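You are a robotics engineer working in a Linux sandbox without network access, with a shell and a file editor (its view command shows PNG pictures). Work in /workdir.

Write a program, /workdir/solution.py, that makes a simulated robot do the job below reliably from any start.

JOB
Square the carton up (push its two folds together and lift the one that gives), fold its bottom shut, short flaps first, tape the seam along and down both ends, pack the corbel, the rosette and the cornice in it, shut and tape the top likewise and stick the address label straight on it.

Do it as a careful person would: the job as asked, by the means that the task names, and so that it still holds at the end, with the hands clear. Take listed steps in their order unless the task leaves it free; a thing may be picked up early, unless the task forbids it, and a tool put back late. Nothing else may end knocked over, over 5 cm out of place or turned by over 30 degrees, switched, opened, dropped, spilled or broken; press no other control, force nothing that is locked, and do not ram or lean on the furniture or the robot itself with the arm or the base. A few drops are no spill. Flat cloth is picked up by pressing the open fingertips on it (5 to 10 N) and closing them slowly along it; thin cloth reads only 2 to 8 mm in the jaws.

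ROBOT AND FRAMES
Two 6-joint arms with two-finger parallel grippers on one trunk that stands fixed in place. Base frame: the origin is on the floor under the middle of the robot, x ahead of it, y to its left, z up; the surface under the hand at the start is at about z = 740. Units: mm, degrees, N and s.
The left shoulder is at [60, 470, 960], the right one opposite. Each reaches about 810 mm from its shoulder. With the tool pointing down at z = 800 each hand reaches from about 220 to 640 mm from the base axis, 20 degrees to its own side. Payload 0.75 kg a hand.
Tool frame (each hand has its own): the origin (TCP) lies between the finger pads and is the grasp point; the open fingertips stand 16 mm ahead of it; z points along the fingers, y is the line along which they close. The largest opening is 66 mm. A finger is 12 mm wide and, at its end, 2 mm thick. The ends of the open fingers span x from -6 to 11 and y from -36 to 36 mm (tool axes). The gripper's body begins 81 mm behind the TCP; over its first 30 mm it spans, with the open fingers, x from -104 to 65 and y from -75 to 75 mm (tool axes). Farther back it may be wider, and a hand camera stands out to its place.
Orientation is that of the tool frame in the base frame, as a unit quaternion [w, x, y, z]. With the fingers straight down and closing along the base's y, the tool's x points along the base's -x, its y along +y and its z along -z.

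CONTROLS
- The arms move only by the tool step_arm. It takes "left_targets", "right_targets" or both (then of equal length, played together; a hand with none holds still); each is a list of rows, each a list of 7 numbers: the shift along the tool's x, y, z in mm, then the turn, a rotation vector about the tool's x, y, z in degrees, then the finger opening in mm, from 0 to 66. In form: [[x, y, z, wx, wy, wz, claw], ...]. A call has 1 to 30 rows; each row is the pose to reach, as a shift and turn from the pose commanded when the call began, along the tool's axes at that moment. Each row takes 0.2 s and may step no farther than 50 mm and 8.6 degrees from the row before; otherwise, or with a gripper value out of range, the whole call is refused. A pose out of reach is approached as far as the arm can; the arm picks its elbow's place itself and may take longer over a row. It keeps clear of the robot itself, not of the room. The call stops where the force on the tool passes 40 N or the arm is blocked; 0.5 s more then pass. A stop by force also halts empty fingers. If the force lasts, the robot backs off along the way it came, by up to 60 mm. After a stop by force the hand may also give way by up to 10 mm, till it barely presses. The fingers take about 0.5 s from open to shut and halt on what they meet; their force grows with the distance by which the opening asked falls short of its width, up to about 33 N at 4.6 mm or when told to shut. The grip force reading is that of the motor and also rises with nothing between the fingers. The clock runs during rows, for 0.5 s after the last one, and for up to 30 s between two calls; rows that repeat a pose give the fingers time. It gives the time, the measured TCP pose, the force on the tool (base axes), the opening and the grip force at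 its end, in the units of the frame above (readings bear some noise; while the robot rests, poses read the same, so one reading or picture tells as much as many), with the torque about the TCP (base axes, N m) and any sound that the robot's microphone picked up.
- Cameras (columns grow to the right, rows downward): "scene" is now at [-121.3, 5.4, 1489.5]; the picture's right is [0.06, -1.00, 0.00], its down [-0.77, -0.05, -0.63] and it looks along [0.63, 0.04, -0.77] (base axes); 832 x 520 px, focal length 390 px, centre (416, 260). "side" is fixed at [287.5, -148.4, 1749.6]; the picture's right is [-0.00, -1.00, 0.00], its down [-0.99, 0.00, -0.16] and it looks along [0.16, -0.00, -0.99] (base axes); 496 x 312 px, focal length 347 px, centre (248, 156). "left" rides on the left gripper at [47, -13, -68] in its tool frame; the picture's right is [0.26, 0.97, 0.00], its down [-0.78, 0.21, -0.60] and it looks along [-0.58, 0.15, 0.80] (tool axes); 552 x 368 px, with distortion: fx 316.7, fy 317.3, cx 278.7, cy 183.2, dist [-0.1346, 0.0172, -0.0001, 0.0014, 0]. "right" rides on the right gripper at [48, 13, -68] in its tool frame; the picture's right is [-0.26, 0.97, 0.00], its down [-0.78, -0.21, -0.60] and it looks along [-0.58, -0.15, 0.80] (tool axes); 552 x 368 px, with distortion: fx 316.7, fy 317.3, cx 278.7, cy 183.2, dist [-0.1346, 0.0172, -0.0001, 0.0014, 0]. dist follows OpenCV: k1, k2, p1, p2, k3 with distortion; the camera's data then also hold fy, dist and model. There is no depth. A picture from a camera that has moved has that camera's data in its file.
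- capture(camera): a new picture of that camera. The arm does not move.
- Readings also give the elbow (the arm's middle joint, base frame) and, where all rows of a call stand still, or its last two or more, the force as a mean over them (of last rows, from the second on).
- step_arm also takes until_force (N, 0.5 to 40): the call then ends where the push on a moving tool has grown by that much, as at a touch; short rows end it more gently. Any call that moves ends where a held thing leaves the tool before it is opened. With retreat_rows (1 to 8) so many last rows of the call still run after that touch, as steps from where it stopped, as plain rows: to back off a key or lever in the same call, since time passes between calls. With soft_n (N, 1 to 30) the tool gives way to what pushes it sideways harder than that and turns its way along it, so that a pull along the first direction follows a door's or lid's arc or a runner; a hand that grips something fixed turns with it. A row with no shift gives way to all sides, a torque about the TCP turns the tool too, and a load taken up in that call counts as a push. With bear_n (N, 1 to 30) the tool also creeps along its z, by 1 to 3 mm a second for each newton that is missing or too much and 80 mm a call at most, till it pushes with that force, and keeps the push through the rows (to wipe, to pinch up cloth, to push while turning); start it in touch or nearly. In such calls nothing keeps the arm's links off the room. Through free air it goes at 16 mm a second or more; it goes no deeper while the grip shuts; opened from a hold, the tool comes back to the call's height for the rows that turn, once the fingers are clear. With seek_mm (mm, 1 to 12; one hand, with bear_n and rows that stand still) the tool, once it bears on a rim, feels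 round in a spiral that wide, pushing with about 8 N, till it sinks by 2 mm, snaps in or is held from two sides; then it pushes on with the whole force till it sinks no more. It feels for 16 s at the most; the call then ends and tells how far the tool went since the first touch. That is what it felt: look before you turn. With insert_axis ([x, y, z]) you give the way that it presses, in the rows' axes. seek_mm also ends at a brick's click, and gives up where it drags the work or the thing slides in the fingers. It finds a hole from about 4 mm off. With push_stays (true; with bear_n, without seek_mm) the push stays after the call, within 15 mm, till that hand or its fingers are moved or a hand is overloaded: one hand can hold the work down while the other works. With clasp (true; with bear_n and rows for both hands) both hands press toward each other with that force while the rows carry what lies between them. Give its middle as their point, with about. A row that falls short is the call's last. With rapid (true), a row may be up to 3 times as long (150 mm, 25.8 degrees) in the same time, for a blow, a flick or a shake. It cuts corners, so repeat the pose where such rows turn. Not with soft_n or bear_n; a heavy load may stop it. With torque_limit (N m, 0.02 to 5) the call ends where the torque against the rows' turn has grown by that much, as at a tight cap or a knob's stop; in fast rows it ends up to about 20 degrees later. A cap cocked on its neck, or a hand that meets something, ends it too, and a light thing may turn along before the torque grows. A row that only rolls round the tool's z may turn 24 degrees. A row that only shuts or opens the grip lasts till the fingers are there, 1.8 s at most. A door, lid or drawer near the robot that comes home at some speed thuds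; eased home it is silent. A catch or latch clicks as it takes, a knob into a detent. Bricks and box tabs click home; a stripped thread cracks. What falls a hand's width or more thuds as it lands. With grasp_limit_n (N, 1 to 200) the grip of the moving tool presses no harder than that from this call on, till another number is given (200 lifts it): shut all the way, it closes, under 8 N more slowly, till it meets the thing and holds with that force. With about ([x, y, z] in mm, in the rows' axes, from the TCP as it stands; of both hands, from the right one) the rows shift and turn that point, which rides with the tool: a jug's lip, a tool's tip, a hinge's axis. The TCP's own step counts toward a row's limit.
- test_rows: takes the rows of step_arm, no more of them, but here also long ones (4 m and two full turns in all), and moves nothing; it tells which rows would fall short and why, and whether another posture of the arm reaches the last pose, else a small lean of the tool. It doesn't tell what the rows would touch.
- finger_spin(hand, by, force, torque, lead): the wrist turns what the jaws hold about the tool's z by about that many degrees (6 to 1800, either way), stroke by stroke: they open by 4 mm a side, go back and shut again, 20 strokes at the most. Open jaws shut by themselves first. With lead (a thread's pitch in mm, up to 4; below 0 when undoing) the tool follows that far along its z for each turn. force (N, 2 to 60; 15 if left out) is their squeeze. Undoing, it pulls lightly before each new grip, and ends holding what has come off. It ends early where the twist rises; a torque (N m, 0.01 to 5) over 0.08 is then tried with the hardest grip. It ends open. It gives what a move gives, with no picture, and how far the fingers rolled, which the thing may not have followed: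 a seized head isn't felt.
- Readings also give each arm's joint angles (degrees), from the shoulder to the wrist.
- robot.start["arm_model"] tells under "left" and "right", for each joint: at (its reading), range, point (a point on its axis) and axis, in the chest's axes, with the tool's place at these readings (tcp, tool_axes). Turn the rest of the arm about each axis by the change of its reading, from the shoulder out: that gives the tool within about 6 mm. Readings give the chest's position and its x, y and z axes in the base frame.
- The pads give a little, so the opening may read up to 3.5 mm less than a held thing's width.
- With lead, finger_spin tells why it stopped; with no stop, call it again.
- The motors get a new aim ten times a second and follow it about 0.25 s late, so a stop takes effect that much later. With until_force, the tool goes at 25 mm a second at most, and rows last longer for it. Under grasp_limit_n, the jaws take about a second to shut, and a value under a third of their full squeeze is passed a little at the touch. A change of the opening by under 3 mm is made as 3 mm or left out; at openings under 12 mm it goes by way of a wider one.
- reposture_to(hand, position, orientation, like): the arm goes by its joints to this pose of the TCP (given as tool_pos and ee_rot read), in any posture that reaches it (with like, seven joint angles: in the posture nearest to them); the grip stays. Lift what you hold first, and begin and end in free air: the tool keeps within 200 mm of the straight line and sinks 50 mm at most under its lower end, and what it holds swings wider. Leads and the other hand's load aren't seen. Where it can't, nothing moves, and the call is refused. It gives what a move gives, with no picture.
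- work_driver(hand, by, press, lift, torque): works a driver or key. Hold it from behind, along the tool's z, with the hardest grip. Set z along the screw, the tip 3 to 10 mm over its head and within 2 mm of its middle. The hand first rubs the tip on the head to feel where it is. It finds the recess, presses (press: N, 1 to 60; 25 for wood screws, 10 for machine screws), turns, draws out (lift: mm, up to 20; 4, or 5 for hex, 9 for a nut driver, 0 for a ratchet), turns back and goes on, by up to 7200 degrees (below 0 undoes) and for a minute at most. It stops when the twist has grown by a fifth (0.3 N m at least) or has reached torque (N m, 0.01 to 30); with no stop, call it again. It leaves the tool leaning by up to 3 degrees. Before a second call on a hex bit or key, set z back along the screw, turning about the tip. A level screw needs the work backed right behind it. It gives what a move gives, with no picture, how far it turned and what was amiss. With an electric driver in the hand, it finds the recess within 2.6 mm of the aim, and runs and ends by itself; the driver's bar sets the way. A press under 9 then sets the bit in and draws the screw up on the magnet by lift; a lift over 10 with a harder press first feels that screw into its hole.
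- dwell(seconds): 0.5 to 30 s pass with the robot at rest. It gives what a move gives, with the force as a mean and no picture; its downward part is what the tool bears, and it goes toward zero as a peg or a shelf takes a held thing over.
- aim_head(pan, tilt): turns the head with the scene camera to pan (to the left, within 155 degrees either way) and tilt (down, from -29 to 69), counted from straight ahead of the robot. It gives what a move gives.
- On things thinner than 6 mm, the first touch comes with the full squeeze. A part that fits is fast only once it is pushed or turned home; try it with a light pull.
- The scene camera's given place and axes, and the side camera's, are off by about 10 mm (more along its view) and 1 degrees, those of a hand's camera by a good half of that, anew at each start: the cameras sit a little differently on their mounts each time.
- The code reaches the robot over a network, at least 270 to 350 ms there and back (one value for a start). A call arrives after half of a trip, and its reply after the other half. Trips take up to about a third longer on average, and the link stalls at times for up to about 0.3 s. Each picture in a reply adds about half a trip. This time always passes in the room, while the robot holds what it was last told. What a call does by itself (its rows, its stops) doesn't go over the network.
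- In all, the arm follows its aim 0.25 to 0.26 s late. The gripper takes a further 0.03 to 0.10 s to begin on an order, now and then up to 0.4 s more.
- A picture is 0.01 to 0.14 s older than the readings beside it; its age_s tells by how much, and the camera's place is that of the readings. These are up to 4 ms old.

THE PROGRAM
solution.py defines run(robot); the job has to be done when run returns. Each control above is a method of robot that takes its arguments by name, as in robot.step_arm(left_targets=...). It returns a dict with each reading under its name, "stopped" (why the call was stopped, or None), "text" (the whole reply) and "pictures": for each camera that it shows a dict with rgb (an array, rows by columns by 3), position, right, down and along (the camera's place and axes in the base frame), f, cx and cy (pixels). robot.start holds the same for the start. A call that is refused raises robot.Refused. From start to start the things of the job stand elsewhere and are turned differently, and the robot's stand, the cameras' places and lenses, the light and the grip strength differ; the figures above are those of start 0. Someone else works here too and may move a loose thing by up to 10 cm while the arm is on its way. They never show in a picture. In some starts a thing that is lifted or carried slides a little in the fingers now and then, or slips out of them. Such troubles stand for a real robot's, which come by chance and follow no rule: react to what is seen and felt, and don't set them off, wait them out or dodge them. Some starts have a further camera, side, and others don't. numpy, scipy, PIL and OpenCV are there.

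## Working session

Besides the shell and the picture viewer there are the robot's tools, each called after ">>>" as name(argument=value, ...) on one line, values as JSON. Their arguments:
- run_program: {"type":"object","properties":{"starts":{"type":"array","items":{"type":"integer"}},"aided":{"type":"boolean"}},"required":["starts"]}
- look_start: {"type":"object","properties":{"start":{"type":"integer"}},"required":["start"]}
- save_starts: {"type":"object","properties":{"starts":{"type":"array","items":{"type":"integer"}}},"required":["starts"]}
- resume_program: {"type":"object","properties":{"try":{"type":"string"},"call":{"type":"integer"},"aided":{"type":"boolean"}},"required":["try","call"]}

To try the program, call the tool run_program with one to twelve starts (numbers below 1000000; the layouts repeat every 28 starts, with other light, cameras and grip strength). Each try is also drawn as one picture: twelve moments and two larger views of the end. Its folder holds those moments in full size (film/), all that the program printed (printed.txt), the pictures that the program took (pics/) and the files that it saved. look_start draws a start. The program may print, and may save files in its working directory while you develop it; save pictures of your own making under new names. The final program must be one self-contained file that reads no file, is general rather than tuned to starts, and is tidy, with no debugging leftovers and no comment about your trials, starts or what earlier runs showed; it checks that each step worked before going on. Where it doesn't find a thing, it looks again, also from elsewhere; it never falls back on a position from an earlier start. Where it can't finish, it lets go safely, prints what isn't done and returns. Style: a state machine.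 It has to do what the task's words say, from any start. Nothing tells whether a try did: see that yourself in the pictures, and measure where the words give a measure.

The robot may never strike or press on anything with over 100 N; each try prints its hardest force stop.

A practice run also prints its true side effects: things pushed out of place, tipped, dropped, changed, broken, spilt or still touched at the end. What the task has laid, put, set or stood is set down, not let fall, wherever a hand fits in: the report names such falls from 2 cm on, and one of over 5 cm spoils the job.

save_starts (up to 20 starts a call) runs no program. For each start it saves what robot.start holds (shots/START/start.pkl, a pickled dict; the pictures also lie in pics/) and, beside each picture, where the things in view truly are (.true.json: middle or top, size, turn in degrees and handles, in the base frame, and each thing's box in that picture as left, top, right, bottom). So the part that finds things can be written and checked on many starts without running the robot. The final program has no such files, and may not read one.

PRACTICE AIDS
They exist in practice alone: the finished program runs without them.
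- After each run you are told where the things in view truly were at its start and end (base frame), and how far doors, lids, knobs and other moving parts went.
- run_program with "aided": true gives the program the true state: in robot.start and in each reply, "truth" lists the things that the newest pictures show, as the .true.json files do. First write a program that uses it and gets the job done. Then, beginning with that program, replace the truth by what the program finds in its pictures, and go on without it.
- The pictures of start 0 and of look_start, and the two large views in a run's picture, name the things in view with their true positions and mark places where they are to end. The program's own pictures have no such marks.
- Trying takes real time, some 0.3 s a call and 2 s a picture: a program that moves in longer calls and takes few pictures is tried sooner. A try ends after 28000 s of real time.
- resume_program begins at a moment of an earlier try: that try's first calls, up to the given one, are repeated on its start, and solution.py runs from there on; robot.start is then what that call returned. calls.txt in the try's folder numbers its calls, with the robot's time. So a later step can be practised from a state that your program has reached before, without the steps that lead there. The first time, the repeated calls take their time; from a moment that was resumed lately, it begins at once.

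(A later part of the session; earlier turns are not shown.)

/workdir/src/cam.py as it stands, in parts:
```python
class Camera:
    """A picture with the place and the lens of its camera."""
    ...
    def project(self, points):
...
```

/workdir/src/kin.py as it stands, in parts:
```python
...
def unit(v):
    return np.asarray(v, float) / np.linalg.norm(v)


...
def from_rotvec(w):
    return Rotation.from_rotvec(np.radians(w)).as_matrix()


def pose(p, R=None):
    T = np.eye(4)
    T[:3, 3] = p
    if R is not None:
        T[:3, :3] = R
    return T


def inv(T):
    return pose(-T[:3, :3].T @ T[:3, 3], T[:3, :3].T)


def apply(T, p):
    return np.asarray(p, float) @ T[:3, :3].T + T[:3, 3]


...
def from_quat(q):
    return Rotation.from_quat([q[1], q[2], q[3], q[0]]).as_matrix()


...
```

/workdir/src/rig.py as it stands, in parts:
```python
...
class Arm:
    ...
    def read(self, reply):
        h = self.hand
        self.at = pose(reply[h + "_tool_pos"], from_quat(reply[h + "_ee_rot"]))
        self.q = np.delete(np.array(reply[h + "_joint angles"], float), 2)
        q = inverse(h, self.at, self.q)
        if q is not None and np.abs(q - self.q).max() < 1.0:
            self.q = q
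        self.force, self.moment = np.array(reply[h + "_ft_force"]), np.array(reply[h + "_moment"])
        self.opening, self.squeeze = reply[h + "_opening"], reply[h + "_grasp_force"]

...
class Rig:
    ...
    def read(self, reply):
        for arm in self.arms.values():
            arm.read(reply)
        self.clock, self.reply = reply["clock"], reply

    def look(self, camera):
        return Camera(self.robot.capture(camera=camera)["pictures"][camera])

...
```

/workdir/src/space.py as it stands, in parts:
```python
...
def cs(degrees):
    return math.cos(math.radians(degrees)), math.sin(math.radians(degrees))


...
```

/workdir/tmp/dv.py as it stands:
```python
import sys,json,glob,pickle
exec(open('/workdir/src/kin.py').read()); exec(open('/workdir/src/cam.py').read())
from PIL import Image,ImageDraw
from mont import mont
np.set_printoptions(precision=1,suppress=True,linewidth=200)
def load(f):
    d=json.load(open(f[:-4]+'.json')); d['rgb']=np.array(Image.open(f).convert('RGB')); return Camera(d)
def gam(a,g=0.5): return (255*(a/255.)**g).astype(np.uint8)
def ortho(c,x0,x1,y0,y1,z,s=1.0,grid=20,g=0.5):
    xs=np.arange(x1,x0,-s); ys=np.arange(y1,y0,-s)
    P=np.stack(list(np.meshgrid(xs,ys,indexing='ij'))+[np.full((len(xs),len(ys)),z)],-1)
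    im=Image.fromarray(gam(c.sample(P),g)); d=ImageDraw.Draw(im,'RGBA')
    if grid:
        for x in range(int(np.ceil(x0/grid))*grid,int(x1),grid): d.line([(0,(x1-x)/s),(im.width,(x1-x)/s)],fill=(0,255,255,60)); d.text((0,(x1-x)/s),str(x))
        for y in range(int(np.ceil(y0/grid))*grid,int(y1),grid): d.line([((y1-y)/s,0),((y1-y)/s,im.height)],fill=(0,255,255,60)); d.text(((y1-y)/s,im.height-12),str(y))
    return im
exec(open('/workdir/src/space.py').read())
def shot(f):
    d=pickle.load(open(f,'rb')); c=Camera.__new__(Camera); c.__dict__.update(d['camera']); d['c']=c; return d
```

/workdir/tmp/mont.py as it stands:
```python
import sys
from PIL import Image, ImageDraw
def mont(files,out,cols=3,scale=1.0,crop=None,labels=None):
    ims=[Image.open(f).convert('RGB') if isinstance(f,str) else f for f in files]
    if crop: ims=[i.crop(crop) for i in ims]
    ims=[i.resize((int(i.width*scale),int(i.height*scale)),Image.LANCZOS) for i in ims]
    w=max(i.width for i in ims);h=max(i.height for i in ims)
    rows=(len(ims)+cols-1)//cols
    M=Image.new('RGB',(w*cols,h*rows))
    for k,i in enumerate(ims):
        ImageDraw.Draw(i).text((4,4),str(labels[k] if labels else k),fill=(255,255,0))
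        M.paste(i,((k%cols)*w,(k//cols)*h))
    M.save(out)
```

View /workdir/tmp/m1.png

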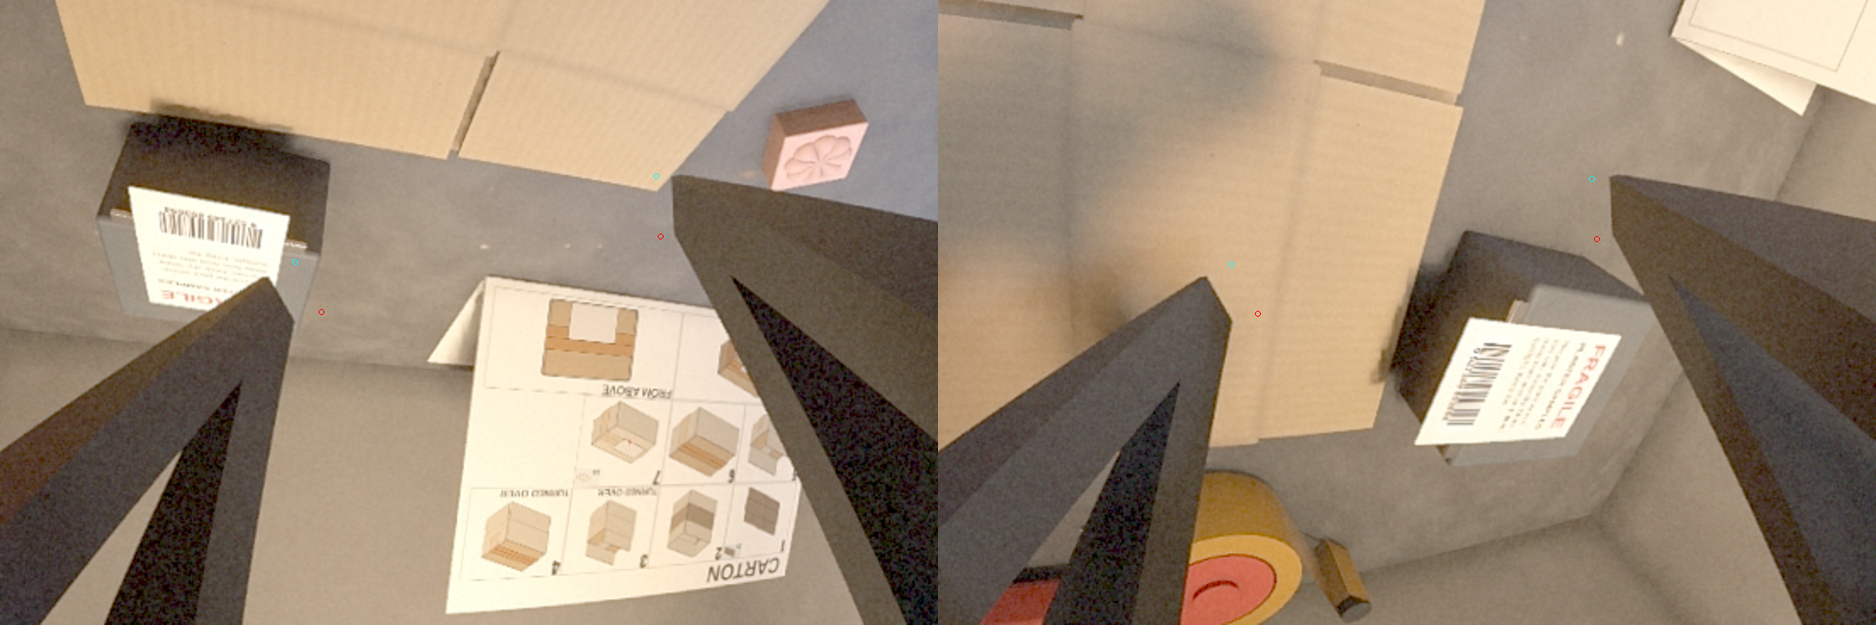

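```bash
cd /workdir; cat > src/fit.py <<'E'


class Solid:
    """A convex body between two polygons with the same number of corners."""

    def __init__(self, base, top):
        self.base, self.top = np.array(base, float), np.array(top, float)
        k = len(self.base)
        i, j = np.arange(k), (np.arange(k) + 1) % k
        self.corners = P = np.vstack([self.base, self.top])
        normals = np.vstack([np.cross(P[k + j] - P[i], P[k + i] - P[j])]
                            + [np.cross(Q[i], Q[j]).sum(0) for Q in (self.base - P[0], self.top - P[k])])
        anchors = P[np.r_[i, 0, k]]
        outward = np.sign(((anchors - P.mean(0)) * normals).sum(1))
        self.normals = normals * (outward / np.linalg.norm(normals, axis=1))[:, None]
        self.offsets = (self.normals * anchors).sum(1)
        self.edges = np.vstack([np.c_[i, j, i, 0 * i + k], np.c_[k + i, k + j, i, 0 * i + k + 1], np.c_[j, k + j, i, j]])

    def moved(self, T):
        return Solid(apply(T, self.base), apply(T, self.top))

    def hit(self, eye, rays):
        """At which multiple of each ray it enters the body; infinite where it misses."""
        slope = rays @ self.normals.T
        t = (self.offsets - self.normals @ eye) / np.where(np.abs(slope) < 1e-9, 1e-9, slope)
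        enter, leave = np.where(slope < 0, t, 0).max(1), np.where(slope < 0, np.inf, t).min(1)
        return np.where(enter < leave, enter, np.inf)


def block(x, y, z):
    return Solid(*[[(x[0], y[0], h), (x[1], y[0], h), (x[1], y[1], h), (x[0], y[1], h)] for h in z])


def drum(x, y, radius, z, sides=20):
    return Solid(*[[(x + radius * cs(a)[0], y + radius * cs(a)[1], h) for a in np.arange(sides) * 360 / sides] for h in z])


def nearest(solids, eye, rays):
    return np.min([s.hit(eye, rays) for s in solids] + [np.full(len(rays), np.inf)], axis=0)


def nudged(T, twist):
    """A pose shifted, and turned about its origin, along the base's axes."""
    return pose(T[:3, 3] + twist[:3], from_rotvec(twist[3:]) @ T[:3, :3])


class Shape:
    """Solids, and the mix of the logarithms of red, green and blue in which they stand out."""

    def __init__(self, solids, paint, inner=0.5):
        self.solids, self.paint, self.inner = solids, np.float32(paint), inner


class Outline:
    """Points on the edges of a shape that a camera sees, with how they move as the shape does."""

    def __init__(self, camera, shape, T, blockers=(), spacing=4.0, most=450):
        eye = apply(inv(T), camera.T[:3, 3])
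        pixel = max(np.linalg.norm(s.corners.mean(0) - eye) for s in shape.solids) / camera.f[0]
        points, along, outward, creased = [], [], [], []
        for s in shape.solids:
            facing = s.normals @ eye > s.offsets
            for a, b, f, g in s.edges:
                crease = facing[f] and facing[g] and s.normals[f] @ s.normals[g] < 0.6
                d = s.corners[b] - s.corners[a]
                n = round(np.linalg.norm(d) / (spacing * pixel))
                if n and (facing[f] != facing[g] or crease):
                    side = unit(np.cross(d, s.corners[a] - eye))
                    points.append(s.corners[a] + np.outer((np.arange(n) + 0.5) / n, d))
                    along += [unit(d)] * n
                    outward += [side * np.sign(side @ (s.corners[a] - s.corners.mean(0)))] * n
                    creased += [crease] * n
        P, along, outward, creased = np.vstack(points), np.array(along), np.array(outward), np.array(creased)
        rays = P - eye
        far = np.linalg.norm(rays, axis=1)
        seen = (nearest(shape.solids, eye, rays) > 1 - 0.8 / far) & (apply(inv(camera.T) @ T, P)[:, 2] > 25)
        seen &= nearest(blockers, camera.T[:3, 3], rays @ T[:3, :3].T) > 1
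        close = nearest(shape.solids, eye, rays + outward * (far * 0.3 / camera.f[0])[:, None])
        beyond = nearest(shape.solids, eye, rays + outward * (far * 3.0 / camera.f[0])[:, None])
        outer = np.isinf(close) & np.isinf(beyond)
        clear = np.minimum(np.abs(close - 1), np.abs(beyond - 1)) * far > 6
        flush = nearest(shape.solids, eye, rays + outward * 4.0), nearest(shape.solids, eye, rays - outward * 4.0)
        ridge = creased & np.isfinite(flush).all(0)
        seen &= outer | ((shape.inner > 0) & (clear | ridge))
        keep = np.flatnonzero(seen)
        keep = keep[::max(1, math.ceil(len(keep) / most))]
        self.camera, self.local, self.outer = camera, P[keep], outer[keep]
        self.along, self.outward = along[keep], outward[keep]
        self.weight = np.where(self.outer, 1.0, shape.inner)
        self.place(T)

    def place(self, T):
        P = apply(T, self.local)
        self.pixels = self.camera.project(P)
        flow = np.stack([self.camera.project(P + e) - self.pixels for e in np.eye(3)], -1)
        tangent, out = [np.einsum("nij,nj->ni", flow, v @ T[:3, :3].T) for v in (self.along, self.outward)]
        self.tangent = tangent / (np.linalg.norm(tangent, axis=1)[:, None] + 1e-9)
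        normal = self.tangent[:, ::-1] * (1, -1)
        self.normal = normal * np.sign((normal * out).sum(1))[:, None]
        self.flow = np.concatenate([flow, np.radians(np.cross((P - T[:3, 3])[:, None], flow))], -1)


class View:
    """A picture made ready for finding edges in it, with the parts masked that the robot hides."""

    SOFT = 0.045
    TURNS = 16

    def __init__(self, camera, hiding=()):
        self.camera = camera
        self.log = cv2.GaussianBlur(np.log(camera.rgb.astype(np.float32) + 12), (0, 0), 0.8)
        h, w = self.log.shape[:2]
        grid = np.stack(np.meshgrid(np.arange(1.5, w, 4), np.arange(1.5, h, 4)), -1)
        free = np.isinf(nearest(hiding, camera.T[:3, 3], camera.rays(grid))).reshape(grid.shape[:2])
        free = cv2.resize(free.astype(np.uint8), (w, h), interpolation=cv2.INTER_NEAREST)
        self.free = cv2.erode(free, np.ones((5, 5), np.uint8), borderValue=0).astype(np.float32)
        self.maps = {}

    @staticmethod
    def at(image, pixels):
        uv = pixels.astype(np.float32)
        return cv2.remap(image, uv[..., 0], uv[..., 1], cv2.INTER_LINEAR)

    def responses(self, paint, reach):
        """For each direction of an outer, then of an inner edge: how near such an edge each pixel is."""
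        key = (paint.tobytes(), reach)
        if key not in self.maps:
            layers = []
            for image, signed in ((self.log @ paint, True), (self.log.mean(2), False)):
                gx, gy = (cv2.Sobel(image, cv2.CV_32F, *d, scale=0.125) for d in ((1, 0), (0, 1)))
                size = gx * gx + gy * gy + 1e-9
                strength = size / (size + self.SOFT ** 2) * self.free
                for k in range(self.TURNS):
                    c, s = cs(k * 360 / self.TURNS)
                    cosine = -(gx * c + gy * s) / np.sqrt(size)
                    r = strength * np.clip((cosine if signed else np.abs(cosine)) * 6 - 4.7, 0, 1)
                    r = cv2.blur(cv2.dilate(r, np.ones((reach, reach), np.uint8)), (reach, reach))
                    layers.append(np.pad(np.where(self.free > 0, r, 0.3), 1, constant_values=0.3))
            self.maps[key] = np.float32(layers)
        return self.maps[key]

    def scores(self, outline, paint, twists, reach):
        maps = self.responses(paint, reach)
        some = slice(None, None, max(1, len(outline.local) // 110))
        normal, weight = outline.normal[some], outline.weight[some]
        layer = np.rint(np.arctan2(normal[:, 1], normal[:, 0]) / math.tau * self.TURNS).astype(int) % self.TURNS
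        layer += self.TURNS * ~outline.outer[some]
        u, v = [np.clip(outline.pixels[some, i] + 1.5 + twists @ outline.flow[some, i].T, 0, maps.shape[2 - i] - 1).astype(int)
                for i in (0, 1)]
        return maps[layer, v, u] @ weight / weight.sum()

    def edges(self, outline, paint, reach):
        """The offset of the best edge along each point's normal, its strength, and whether the point shows."""
        steps = np.arange(-reach - 3, reach + 3.1, 0.5)
        line = outline.pixels[:, None] + outline.normal[:, None] * steps[:, None]
        profile = sum(self.at(self.log, line + k * outline.tangent[:, None]) for k in (-1.5, 0, 1.5)) / 3
        slope = np.linalg.norm(profile[:, 2:] - profile[:, :-2], axis=2)[:, 3:-3] / math.sqrt(3)
        step = (profile[:, :-8] - profile[:, 8:]) @ paint
        gate = np.where(outline.outer[:, None], np.clip(step / 0.12, 0, 1), 1.0)
        peak = (slope[:, 1:-1] >= slope[:, :-2]) & (slope[:, 1:-1] > slope[:, 2:])
        strength = (gate * slope ** 2 / (slope ** 2 + self.SOFT ** 2))[:, 1:-1] * peak
        rows = np.arange(len(slope))
        k = np.argmax(strength * np.exp(-(steps[5:-5] / reach) ** 2), axis=1)
        a, b, c = (slope[rows, k + i] for i in range(3))
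        offset = steps[5 + k] + 0.25 * np.clip((a - c) / np.minimum(a - 2 * b + c, -1e-6), -1, 1)
        shows = self.at(self.free, outline.pixels[:, None])[:, 0] > 0.5
        return offset, strength[rows, k] * shows, shows


class Fit:
    """Where a shape appears in a view, given a guess and the covariance of the twist by which that is off."""

    def __init__(self, view, shape, guess, spread, blockers=(), draws=3000):
        self.view, self.shape, self.guess, self.spread, self.blockers = view, shape, guess, spread, blockers
        self.T, self.twist, self.known, self.quality, self.count, self.score = guess, np.zeros(6), np.zeros((6, 6)), 0.0, 0, 0.0
        self.outline = Outline(view.camera, shape, guess, blockers)
        if len(self.outline.local) > 5:
            best = max((self.refine(twist) for twist in self.search(draws)), key=lambda r: r[0])
            self.outline = Outline(view.camera, shape, nudged(guess, best[1]), blockers)
        if len(self.outline.local) > 5:
            self.score, self.twist, self.known, self.quality, self.count = self.refine(best[1], (3, 2, 2))
            self.T = nudged(guess, self.twist)

    def search(self, draws):
        """A few different twists that lay the outline on edges of the picture."""
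        rng, root = np.random.default_rng(0), np.linalg.cholesky(self.spread)
        z = rng.normal(size=(draws, 6)) * 1.25
        z[0] = 0
        for reach, jitter in ((7, 0.35), (5, 0.18), (3, 0.0)):
            score = self.view.scores(self.outline, self.shape.paint, z @ root.T, reach) - 0.004 * (z * z).sum(1)
            z = z[np.argsort(-score)[:max(1, draws // 40)]]
            if jitter:
                z = np.vstack([z] + [z + rng.normal(size=z.shape) * jitter * f for f in np.linspace(0.2, 1, 20)])
        starts = []
        for twist in z @ root.T:
            if len(starts) < 3 and all(np.abs(self.outline.flow @ (twist - t)).mean() > 3 for t in starts):
                starts.append(twist)
        return starts

    def refine(self, twist, reaches=(7, 5, 4, 3, 2)):
        o, prior = self.outline, np.linalg.inv(self.spread)
        for reach in reaches:
            o.place(nudged(self.guess, twist))
            offset, strength, shows = self.view.edges(o, self.shape.paint, reach)
            J, change = np.einsum("ni,nij->nj", o.normal, o.flow), np.zeros(6)
            for scale in (0.6, 0.4, 0.3):
                miss = offset - J @ change
                w = o.weight * strength / (1 + (miss / (scale * reach)) ** 2) ** 2
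                w *= min(1.0, 40.0 / (w.sum() + 1e-6))
                known = J.T @ (J * w[:, None])
                change = np.linalg.solve(known + prior, J.T @ (w * offset) - prior @ twist)
            twist = twist + change
        found = (o.weight * strength * np.exp(-((offset - J @ change) / 1.3) ** 2)).sum()
        shown = (o.weight * shows).sum()
        score = (found + 0.3 * (o.weight.sum() - shown)) / o.weight.sum() - 0.004 * twist @ prior @ twist
        return score, twist, known, found / max(shown, 1.0), found
E
cat > src/shapes.py <<'E'


WARM, PALE, PINK, DARK = (1.0, 0.0, -0.8), (0.5, 0.3, 0.2), (1.2, -0.6, -0.3), (-0.33, -0.34, -0.33)


def finger_solids(opening, grow=0.0, p=(5.5, 0.3, 2.0, 0.27, 16.0, 0.0, 0.0), length=50.0):
    def ring(side, d):
        w, inner = p[0] + p[1] * d + grow, opening / 2 + p[5] - grow
        x = p[6]
        outer = opening / 2 + p[5] + p[2] + p[3] * d + grow
        return [(x + a * w, side * y, p[4] - d) for a, y in ((-1, inner), (1, inner), (1, outer), (-1, outer))]
    return [Solid(ring(side, -grow), ring(side, length)) for side in (-1, 1)]
E
cat >> tmp/dv.py <<'E'
exec(open('/workdir/src/fit.py').read()); exec(open('/workdir/src/shapes.py').read())
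def overlay(fits,scale=2,g=0.55,crop=None,rot=False,pad=None):
    fits=fits if isinstance(fits,list) else [fits]
    c=fits[0].view.camera; a=gam(c.rgb,g).copy(); a[fits[0].view.free<.5,2]//=2
    im=Image.fromarray(a); im=im.resize((int(im.width*scale),int(im.height*scale)),Image.BICUBIC); d=ImageDraw.Draw(im)
    for f in fits:
        o=f.outline; o.place(f.T)
        if len(o.local)<1: continue
        off,s,sh=f.view.edges(o,f.shape.paint,2)
        for p,k,e,ou in zip((o.pixels+.5)*scale,s,off,o.outer):
            col=((0,255,0) if ou else (0,255,255)) if k>.4 and abs(e)<1.2 else (255,0,0) if ou else (255,0,255)
            d.rectangle([p[0]-.5,p[1]-.5,p[0]+.5,p[1]+.5],fill=col)
    if pad:
        m=(fits[0].outline.pixels.min(0)+fits[0].outline.pixels.max(0))/2*scale; im=im.crop((m[0]-pad[0],m[1]-pad[1],m[0]+pad[0],m[1]+pad[1]))
    if crop: im=im.crop([v*scale for v in crop])
    return im.rotate(180) if rot else im
E
cat > tmp/t.py <<'E'
from dv import *
import time
from scipy.optimize import least_squares
D=[]
for n in range(28):
    st=pickle.load(open(f'../shots/{n}/start.pkl','rb'))
    for h in('left','right'):
        if h not in st['pictures']: continue
        c=Camera(st['pictures'][h]); T=pose(st[h+'_tool_pos'],from_quat(st[h+'_ee_rot'])); c.T=inv(T)@c.T
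        D.append((n,h,View(c),st[h+'_opening']))
p=np.array((5.5,0.3,2.0,0.27,16.0,0.0,0.0))
S=np.diag([3.5,3.5,3.5,.4,.4,.4])**2
for it in range(4):
    t0=time.time(); F=[]; H=np.zeros((7,7)); g=np.zeros(7)
    for n,h,v,op in D:
        G=pose(v.camera.T[:3,3]); mk=lambda p: Shape([s.moved(inv(G)) for s in finger_solids(op,0,p)],DARK,0)
        f=Fit(v,mk(p),G,S); F.append(f); o=f.outline; o.place(f.T)
        off,s,sh=v.edges(o,f.shape.paint,4); w=s/(1+(off/1.5)**2)**2; w*=40/w.sum()
        J=np.einsum('ni,nij->nj',o.normal,o.flow); L=o.local+G[:3,3]; d=p[4]-L[:,2]; sx=np.sign(L[:,0]-p[6]); sy=np.sign(L[:,1]); ou=np.abs(L[:,1])>op/2+p[5]+1
        K=np.c_[J[:,0]*sx,J[:,0]*sx*d,J[:,1]*sy*ou,J[:,1]*sy*ou*d,J[:,2],J[:,1]*sy,J[:,0]]
        A=np.c_[J,K]; HH=A.T@(A*w[:,None]); gg=A.T@(w*off); HH[:6,:6]+=np.linalg.inv(S); gg[:6]-=np.linalg.inv(S)@f.twist
        M=HH[6:,:6]@np.linalg.inv(HH[:6,:6]); H+=HH[6:,6:]-M@HH[:6,6:]; g+=gg[6:]-M@gg[:6]
    tw=np.array([f.twist for f in F]); print(p.round(3).tolist(),'q',np.mean([f.quality for f in F]).round(2),np.min([f.quality for f in F]).round(2),'mean',tw.mean(0),'sd',tw.std(0),time.time()-t0)
    p=p+np.linalg.solve(H+1e-3*np.eye(7),g)
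mont([overlay(F[i],1) for i in np.argsort([f.quality for f in F])[[0,1,2,28,40,55]]],'m1.png',3,1,labels=['']*6)
E
cd tmp; python3 t.py
```

```text
bash:  6355 Killed                     python3 t.py
```

View /workdir/tmp/m1.png

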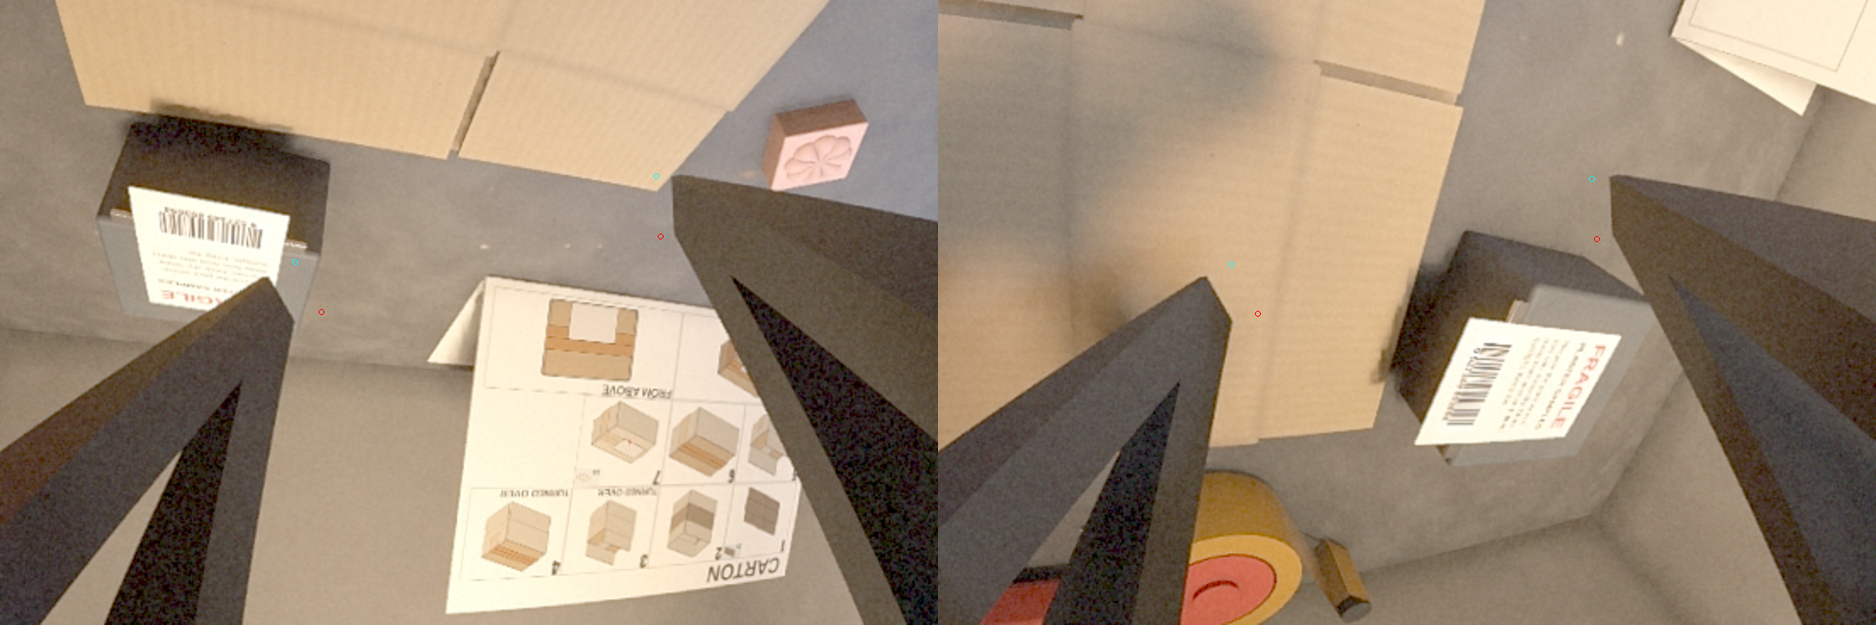

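```bash
cd /workdir; free -m | head -2; python3 - <<'P'
s=open('src/fit.py').read()
a=s.index('    def responses('); b=s.index('    def edges(')
s=s[:a]+'''    def responses(self, paint, reach):
        """For each direction of an outer, then of an inner edge: how near such an edge each pixel is."""
        key = (paint.tobytes(), reach)
        if key not in self.maps:
            if any(k[0] != key[0] for k in self.maps):
                self.maps.clear()
            layers, hidden = [], np.uint8(self.free == 0)
            for image, signed in ((self.log @ paint, True), (self.grey, False)):
                size, angle = cv2.cartToPolar(*(cv2.Sobel(image, cv2.CV_32F, *d, scale=-0.125) for d in ((1, 0), (0, 1))))
                strength = np.uint8(255 * size ** 2 / (size ** 2 + self.SOFT ** 2) * self.free)
                angle = np.uint8(angle * (255.9 / math.tau))
                for k in range(self.TURNS if signed else self.TURNS // 2):
                    cosine = np.cos((np.arange(256) / 256 - k / self.TURNS) * math.tau)
                    table = np.uint8(255 * np.clip((cosine if signed else np.abs(cosine)) * 6 - 4.7, 0, 1))
                    r = cv2.multiply(strength, cv2.LUT(angle, table), scale=1 / 255)
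                    r = cv2.blur(cv2.dilate(r, np.ones((reach, reach), np.uint8)), (reach, reach))
                    layers.append(cv2.copyTo(hidden * np.uint8(76), hidden, r))
            self.maps[key] = np.array(layers)
        return self.maps[key]

    def scores(self, outline, paint, twists, reach):
        maps = self.responses(paint, reach)
        some = slice(None, None, max(1, len(outline.local) // 110))
        normal, weight = outline.normal[some], outline.weight[some]
        layer = np.rint(np.arctan2(normal[:, 1], normal[:, 0]) / math.tau * self.TURNS).astype(int) % self.TURNS
        layer = np.where(outline.outer[some], layer, self.TURNS + layer % (self.TURNS // 2))
        u, v = [np.clip(outline.pixels[some, i] + 0.5 + twists @ outline.flow[some, i].T, 0, maps.shape[2 - i] - 1).astype(int)
                for i in (0, 1)]
        return maps[layer, v, u] @ weight / (255 * weight.sum())

'''+s[b:]
s=s.replace("        h, w = self.log.shape[:2]\n","        self.grey = self.log @ np.float32([0.33, 0.34, 0.33])\n        h, w = self.grey.shape\n")
open('src/fit.py','w').write(s)
P
cd tmp; rm -f m1.png; sed -i 's/F.append(f); o=f.outline/F.append(f); v.maps.clear(); o=f.outline/' t.py; export OMP_NUM_THREADS=1; python3 t.py
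```

```text
               total        used        free      shared  buff/cache   available
Mem:            3984         307        3721          13         158        3676
[5.5, 0.3, 2.0, 0.27, 16.0, 0.0, 0.0] q 0.3 0.15 mean [ 1.2  0.2 -5.   0.   0.8 -0. ] sd [4.  3.2 2.8 0.2 0.3 0.2] 6.46750545501709
[5.887, 0.28, 1.835, 0.264, 11.146, -0.141, 2.049] q 0.39 0.26 mean [ 0.7  0.2 -2.4  0.   0.4 -0. ] sd [3.8 3.2 3.2 0.3 0.4 0.3] 6.532522201538086
[6.259, 0.264, 1.064, 0.276, 8.835, -0.238, 3.306] q 0.44 0.33 mean [ 0.5  0.2 -1.8  0.1  0.1 -0. ] sd [3.8 3.  4.  0.3 0.4 0.3] 6.118668556213379
[6.697, 0.249, 0.043, 0.299, 7.206, -0.199, 4.126] q 0.49 0.41 mean [ 0.2  0.2 -0.8  0.  -0.1 -0. ] sd [3.9 3.1 4.2 0.3 0.3 0.3] 5.368712663650513
```

View /workdir/tmp/m1.png

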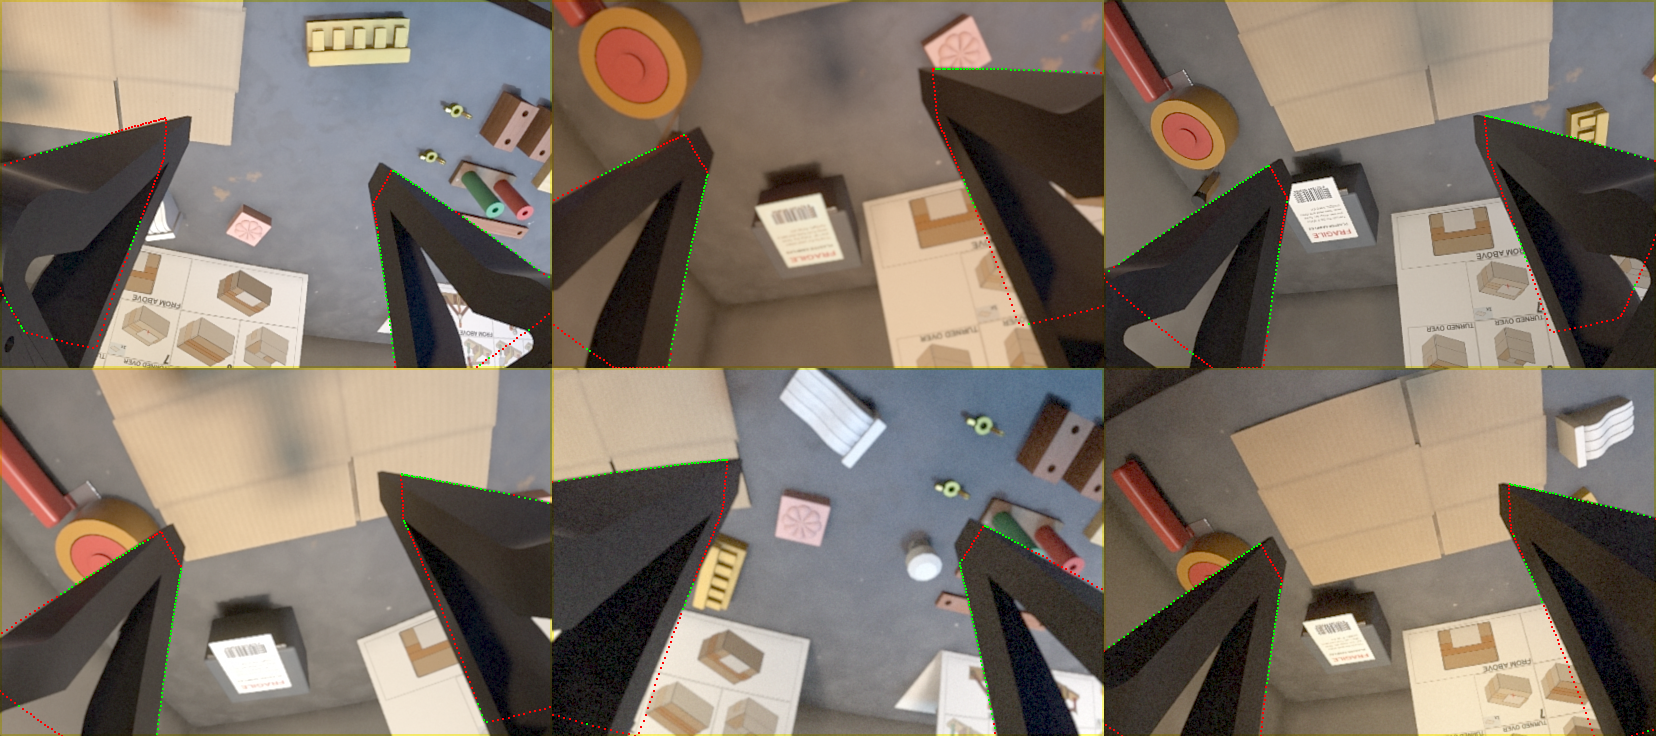

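```bash
cd /workdir; cat > src/shapes.py <<'E'


WARM, PALE, PINK, DARK = (1.0, 0.0, -0.8), (0.5, 0.3, 0.2), (1.2, -0.6, -0.3), (-0.33, -0.34, -0.33)


def finger_solids(opening, grow=0.0, p=(-5, -0.2, 5, 0.4, 2.0, 0.27, 0.0), length=70.0):
    def ring(side, d):
        x0, x1 = p[0] + p[1] * d - grow, p[2] + p[3] * d + grow
        inner, outer = opening / 2 + p[6] - grow, opening / 2 + p[6] + p[4] + p[5] * d + grow
        return [(x, side * y, 16.0 - d) for x, y in ((x0, inner), (x1, inner), (x1, outer), (x0, outer))]
    return [Solid(ring(side, -grow), ring(side, length)) for side in (-1, 1)]
E
cat > tmp/t.py <<'E'
from dv import *
import time
from scipy.optimize import least_squares
np.set_printoptions(precision=2)
d=shot(sorted(glob.glob('../runs/049_start3/shot_*right.pkl'))[1]); c=d['c']; c.T=inv(d['arms']['right']['at'])@c.T; T0=c.T.copy()
def res(x):
    c.T=nudged(T0,x[:6]); A,B=finger_solids(66,0,x[6:],40); r=[]
    for S,(i0,i1),c0,c1,l0,l1 in ((A,(0,1),(293,320),(268,278),(243,625),(0,440)),(B,(0,1),(675,235),(673,177),(868,625),(938,220))):
        for i,cc,ll in ((i0,c0,l0),(i1,c1,l1)):
            a,b=c.project(S.base[i]),c.project(S.top[2 if i==1 else 0]); cc=np.array(cc)/1.7; ll=np.array(ll)/1.7
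            r+=[*(a-cc),np.cross(np.r_[unit(b-a),0],np.r_[ll-a,0])[2]*.3]
    return np.r_[r,x[:3]/3,x[3:6]/.4,(x[6:]-(-5,-.2,5,.4,2,.27,0))/(5,.3,5,.3,1,.2,1)]
r=least_squares(res,np.r_[np.zeros(6),-5,-.2,5,.4,2,.27,0]); print(r.x,r.fun[:12]); p=r.x[6:]
D=[]
for n in range(28):
    st=pickle.load(open(f'../shots/{n}/start.pkl','rb'))
    for h in('left','right'):
        if h not in st['pictures']: continue
        c=Camera(st['pictures'][h]); T=pose(st[h+'_tool_pos'],from_quat(st[h+'_ee_rot'])); c.T=inv(T)@c.T
        D.append((n,h,View(c),st[h+'_opening']))
S=np.diag([3.5,3.5,3.5,.4,.4,.4])**2
for it in range(6):
    t0=time.time(); F=[]; H=np.zeros((7,7)); g=np.zeros(7)
    for n,h,v,op in D:
        G=pose(v.camera.T[:3,3]); mk=lambda p: Shape([s.moved(inv(G)) for s in finger_solids(op,0,p)],DARK,0)
        f=Fit(v,mk(p),G,S); F.append(f); v.maps.clear(); o=f.outline; o.place(f.T)
        L=o.local+G[:3,3]; d=16-L[:,2]
        off,s,sh=v.edges(o,f.shape.paint,4); w=s/(1+(off/1.5)**2)**2*(d<40); w*=40/w.sum()
        J=np.einsum('ni,nij->nj',o.normal,o.flow); hi=L[:,0]>p[0]+p[1]*d+.5; lo=L[:,0]<p[2]+p[3]*d-.5; sy=np.sign(L[:,1]); ou=np.abs(L[:,1])>op/2+p[6]+.3
        K=np.c_[J[:,0]*~hi,J[:,0]*~hi*d,J[:,0]*~lo,J[:,0]*~lo*d,J[:,1]*sy*ou,J[:,1]*sy*ou*d,J[:,1]*sy]
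        A=np.c_[J,K]; HH=A.T@(A*w[:,None]); gg=A.T@(w*off); HH[:6,:6]+=np.linalg.inv(S); gg[:6]-=np.linalg.inv(S)@f.twist
        M=HH[6:,:6]@np.linalg.inv(HH[:6,:6]); H+=HH[6:,6:]-M@HH[:6,6:]; g+=gg[6:]-M@gg[:6]
    tw=np.array([f.twist for f in F]); print(p.round(3).tolist(),'q',np.mean([f.quality for f in F]).round(2),np.min([f.quality for f in F]).round(2),'mean',tw.mean(0),'sd',tw.std(0))
    p=p+np.linalg.solve(H+1e-3*np.eye(7),g)
mont([overlay(F[i],1) for i in np.argsort([f.quality for f in F])[[0,1,2,28,40,55]]],'m1.png',3,1,labels=['']*6)
E
cd tmp; rm m1.png; python3 t.py
```

```text
[-1.12 -0.19  6.12 -0.63  0.03  0.14 -3.55 -0.2   6.66  0.27  1.99  0.25  1.75] [ 0.51  0.81 -1.29  0.29 -0.75  0.    0.6  -0.87 -1.44 -0.2   0.51  0.02]
[-3.55, -0.202, 6.657, 0.272, 1.987, 0.248, 1.753] q 0.63 0.49 mean [-1.91  0.23  3.45  0.01  0.18 -0.03] sd [4.02 3.38 4.2  0.39 0.39 0.25]
[-2.46, -0.205, 7.325, 0.24, 1.024, 0.328, -0.051] q 0.71 0.51 mean [-0.55  0.22  0.81  0.01  0.09 -0.01] sd [4.1  3.06 4.83 0.37 0.33 0.28]
[-1.875, -0.207, 7.797, 0.228, 0.512, 0.359, -0.682] q 0.72 0.53 mean [-0.1   0.25 -0.51  0.    0.04  0.  ] sd [4.08 3.   4.83 0.34 0.31 0.3 ]
[-1.685, -0.207, 8.21, 0.223, -0.465, 0.373, -0.784] q 0.72 0.56 mean [-0.04  0.2  -0.73  0.01  0.02 -0.01] sd [4.07 3.03 4.75 0.34 0.3  0.31]
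[-1.632, -0.208, 8.195, 0.223, -0.3, 0.373, -0.777] q 0.72 0.56 mean [-0.12  0.23 -0.63  0.01  0.02 -0.  ] sd [4.09 3.02 4.83 0.34 0.3  0.3 ]
[-1.626, -0.207, 8.148, 0.223, -0.173, 0.372, -0.807] q 0.72 0.55 mean [-0.08  0.24 -0.69  0.01  0.02 -0.  ] sd [4.08 3.01 4.82 0.34 0.3  0.3 ]
```

View /workdir/tmp/m1.png

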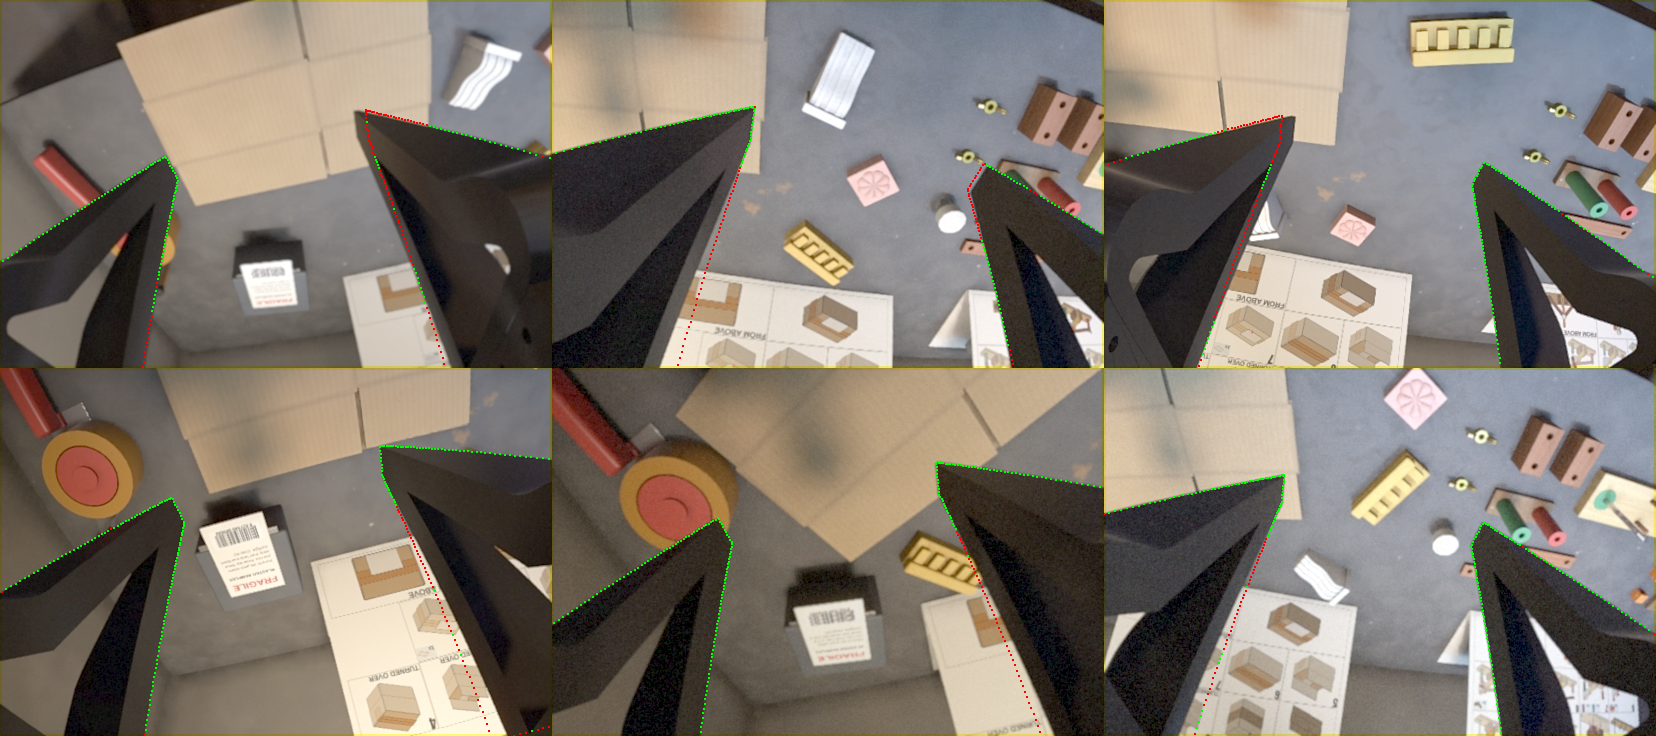

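```bash
cd /workdir; cat > src/shapes.py <<'E'


WARM, PALE, PINK, DARK = (1.0, 0.0, -0.8), (0.5, 0.3, 0.2), (1.2, -0.6, -0.3), (-0.33, -0.34, -0.33)


def finger_solids(opening, grow=0.0, p=(-5, -0.2, 5, 0.4, 2.0, 0.27, 0.0, 0), length=70.0):
    def ring(side, d):
        x0, x1 = p[0] + p[1] * d - grow, p[2] + p[3] * d + grow
        inner, outer = opening / 2 + p[6] + p[7] * d - grow, opening / 2 + p[6] + p[7] * d + p[4] + p[5] * d + grow
        return [(x, side * y, 16.0 - d) for x, y in ((x0, inner), (x1, inner), (x1, outer), (x0, outer))]
    return [Solid(ring(side, -grow), ring(side, length)) for side in (-1, 1)]
E
python3 - <<'P'
s=open('src/fit.py').read()
a=s.index('class Fit:'); b=s.index('    def refine(')
s=s[:a]+'''class Fit:
    """Where a shape appears in a view, given a guess and the covariance of the twist by which that is off."""

    def __init__(self, view, shape, guess, spread, blockers=(), draws=3000):
        self.view, self.shape, self.guess, self.spread = view, shape, guess, spread
        self.twist, self.known, self.quality, self.count, self.score = np.zeros(6), np.zeros((6, 6)), 0.0, 0.0, 0.0
        for width, share in ((1.3, 1.0), (0.5, 0.4)):
            self.outline = Outline(view.camera, shape, nudged(guess, self.twist), blockers)
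            if len(self.outline.local) > 5:
                starts = self.search(int(draws * share), width) + [self.twist]
                self.score, self.twist, self.known, self.quality, self.count = max(map(self.refine, starts), key=lambda r: r[0])
        self.T = nudged(guess, self.twist)

    def search(self, draws, width):
        """A few different twists that lay the outline on edges of the picture."""
        rng, root = np.random.default_rng(0), np.linalg.cholesky(self.spread)
        z, z0 = rng.normal(size=(draws, 6)) * width, np.linalg.solve(root, self.twist)
        for reach, jitter in ((7, 0.3), (5, 0.15), (3, 0.0)):
            score = self.view.scores(self.outline, self.shape.paint, z @ root.T, reach) - 0.004 * ((z + z0) ** 2).sum(1)
            z = z[np.argsort(-score)[:max(1, draws // 40)]]
            if jitter:
                z = np.vstack([z] + [z + rng.normal(size=z.shape) * jitter * width * f for f in np.linspace(0.2, 1, 20)])
        starts = []
        for twist in z @ root.T + self.twist:
            if len(starts) < 2 and all(np.abs(self.outline.flow @ (twist - t)).mean() > 3 for t in starts):
                starts.append(twist)
        return starts

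'''+s[b:]
s=s.replace("    def refine(self, twist, reaches=(7, 5, 4, 3, 2)):","    def refine(self, twist):").replace("for reach in reaches:","for reach in (6, 4, 3, 2):")
open('src/fit.py','w').write(s)
s=open('tmp/t.py').read()
a=s.index('d=shot('); b=s.index('D=[]')
s=s[:a]+'p=np.array([-2.5,-0.24,7.5,0.23,1.5,0.33,0,0.0])\n'+s[b:]
s=s.replace("np.zeros((7,7)); g=np.zeros(7)","np.zeros((8,8)); g=np.zeros(8)").replace("J[:,1]*sy]","J[:,1]*sy,J[:,1]*sy*d]").replace("1e-3*np.eye(7)","np.diag([0,0,0,0,3000,0,0,0])").replace("op/2+p[6]+.3","op/2+p[6]+p[7]*d+.3").replace("3.5,3.5,3.5","4,4,4.5").replace("range(6)","range(7)").replace("edges(o,f.shape.paint,4); w=s/(1+(off/1.5)**2)**2*(d<40)","edges(o,f.shape.paint,8); w=s/(1+(off/(7-it*.8))**2)**2*(d<55)")
open('tmp/t.py','w').write(s)
P
cd tmp; rm m1.png; time python3 t.py
```

```text
[-2.5, -0.24, 7.5, 0.23, 1.5, 0.33, 0.0, 0.0] q 0.62 0.54 mean [ 0.26  0.24 -0.32  0.03 -0.33 -0.01] sd [4.12 3.4  4.53 0.22 0.28 0.32]
[-1.459, -0.274, 7.828, 0.213, 1.494, 0.365, -0.764, 0.036] q 0.74 0.65 mean [-0.29  0.2  -0.71  0.01 -0.03 -0.01] sd [4.4  3.26 5.31 0.22 0.25 0.27]
[-1.765, -0.334, 7.713, 0.203, 1.493, 0.348, -1.03, 0.081] q 0.91 0.82 mean [ 0.07  0.23 -1.08  0.   -0.06  0.  ] sd [4.55 3.25 5.63 0.29 0.21 0.31]
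[-1.722, -0.354, 7.807, 0.203, 1.492, 0.335, -1.092, 0.096] q 0.95 0.88 mean [-0.04  0.24 -1.1   0.01 -0.    0.  ] sd [4.59 3.37 5.72 0.24 0.22 0.29]
[-1.752, -0.354, 7.777, 0.203, 1.491, 0.335, -1.09, 0.096] q 0.95 0.88 mean [-0.01  0.24 -1.09  0.01 -0.    0.  ] sd [4.59 3.37 5.72 0.24 0.22 0.28]
[-1.749, -0.354, 7.777, 0.203, 1.491, 0.334, -1.09, 0.096] q 0.95 0.88 mean [-0.01  0.24 -1.09  0.01 -0.01  0.  ] sd [4.59 3.37 5.72 0.24 0.22 0.28]
[-1.747, -0.354, 7.777, 0.203, 1.49, 0.334, -1.09, 0.096] q 0.95 0.88 mean [-0.01  0.24 -1.09  0.01 -0.01  0.  ] sd [4.59 3.37 5.72 0.24 0.22 0.28]
real	0m43.298s
user	1m22.266s
sys	0m2.418s
```

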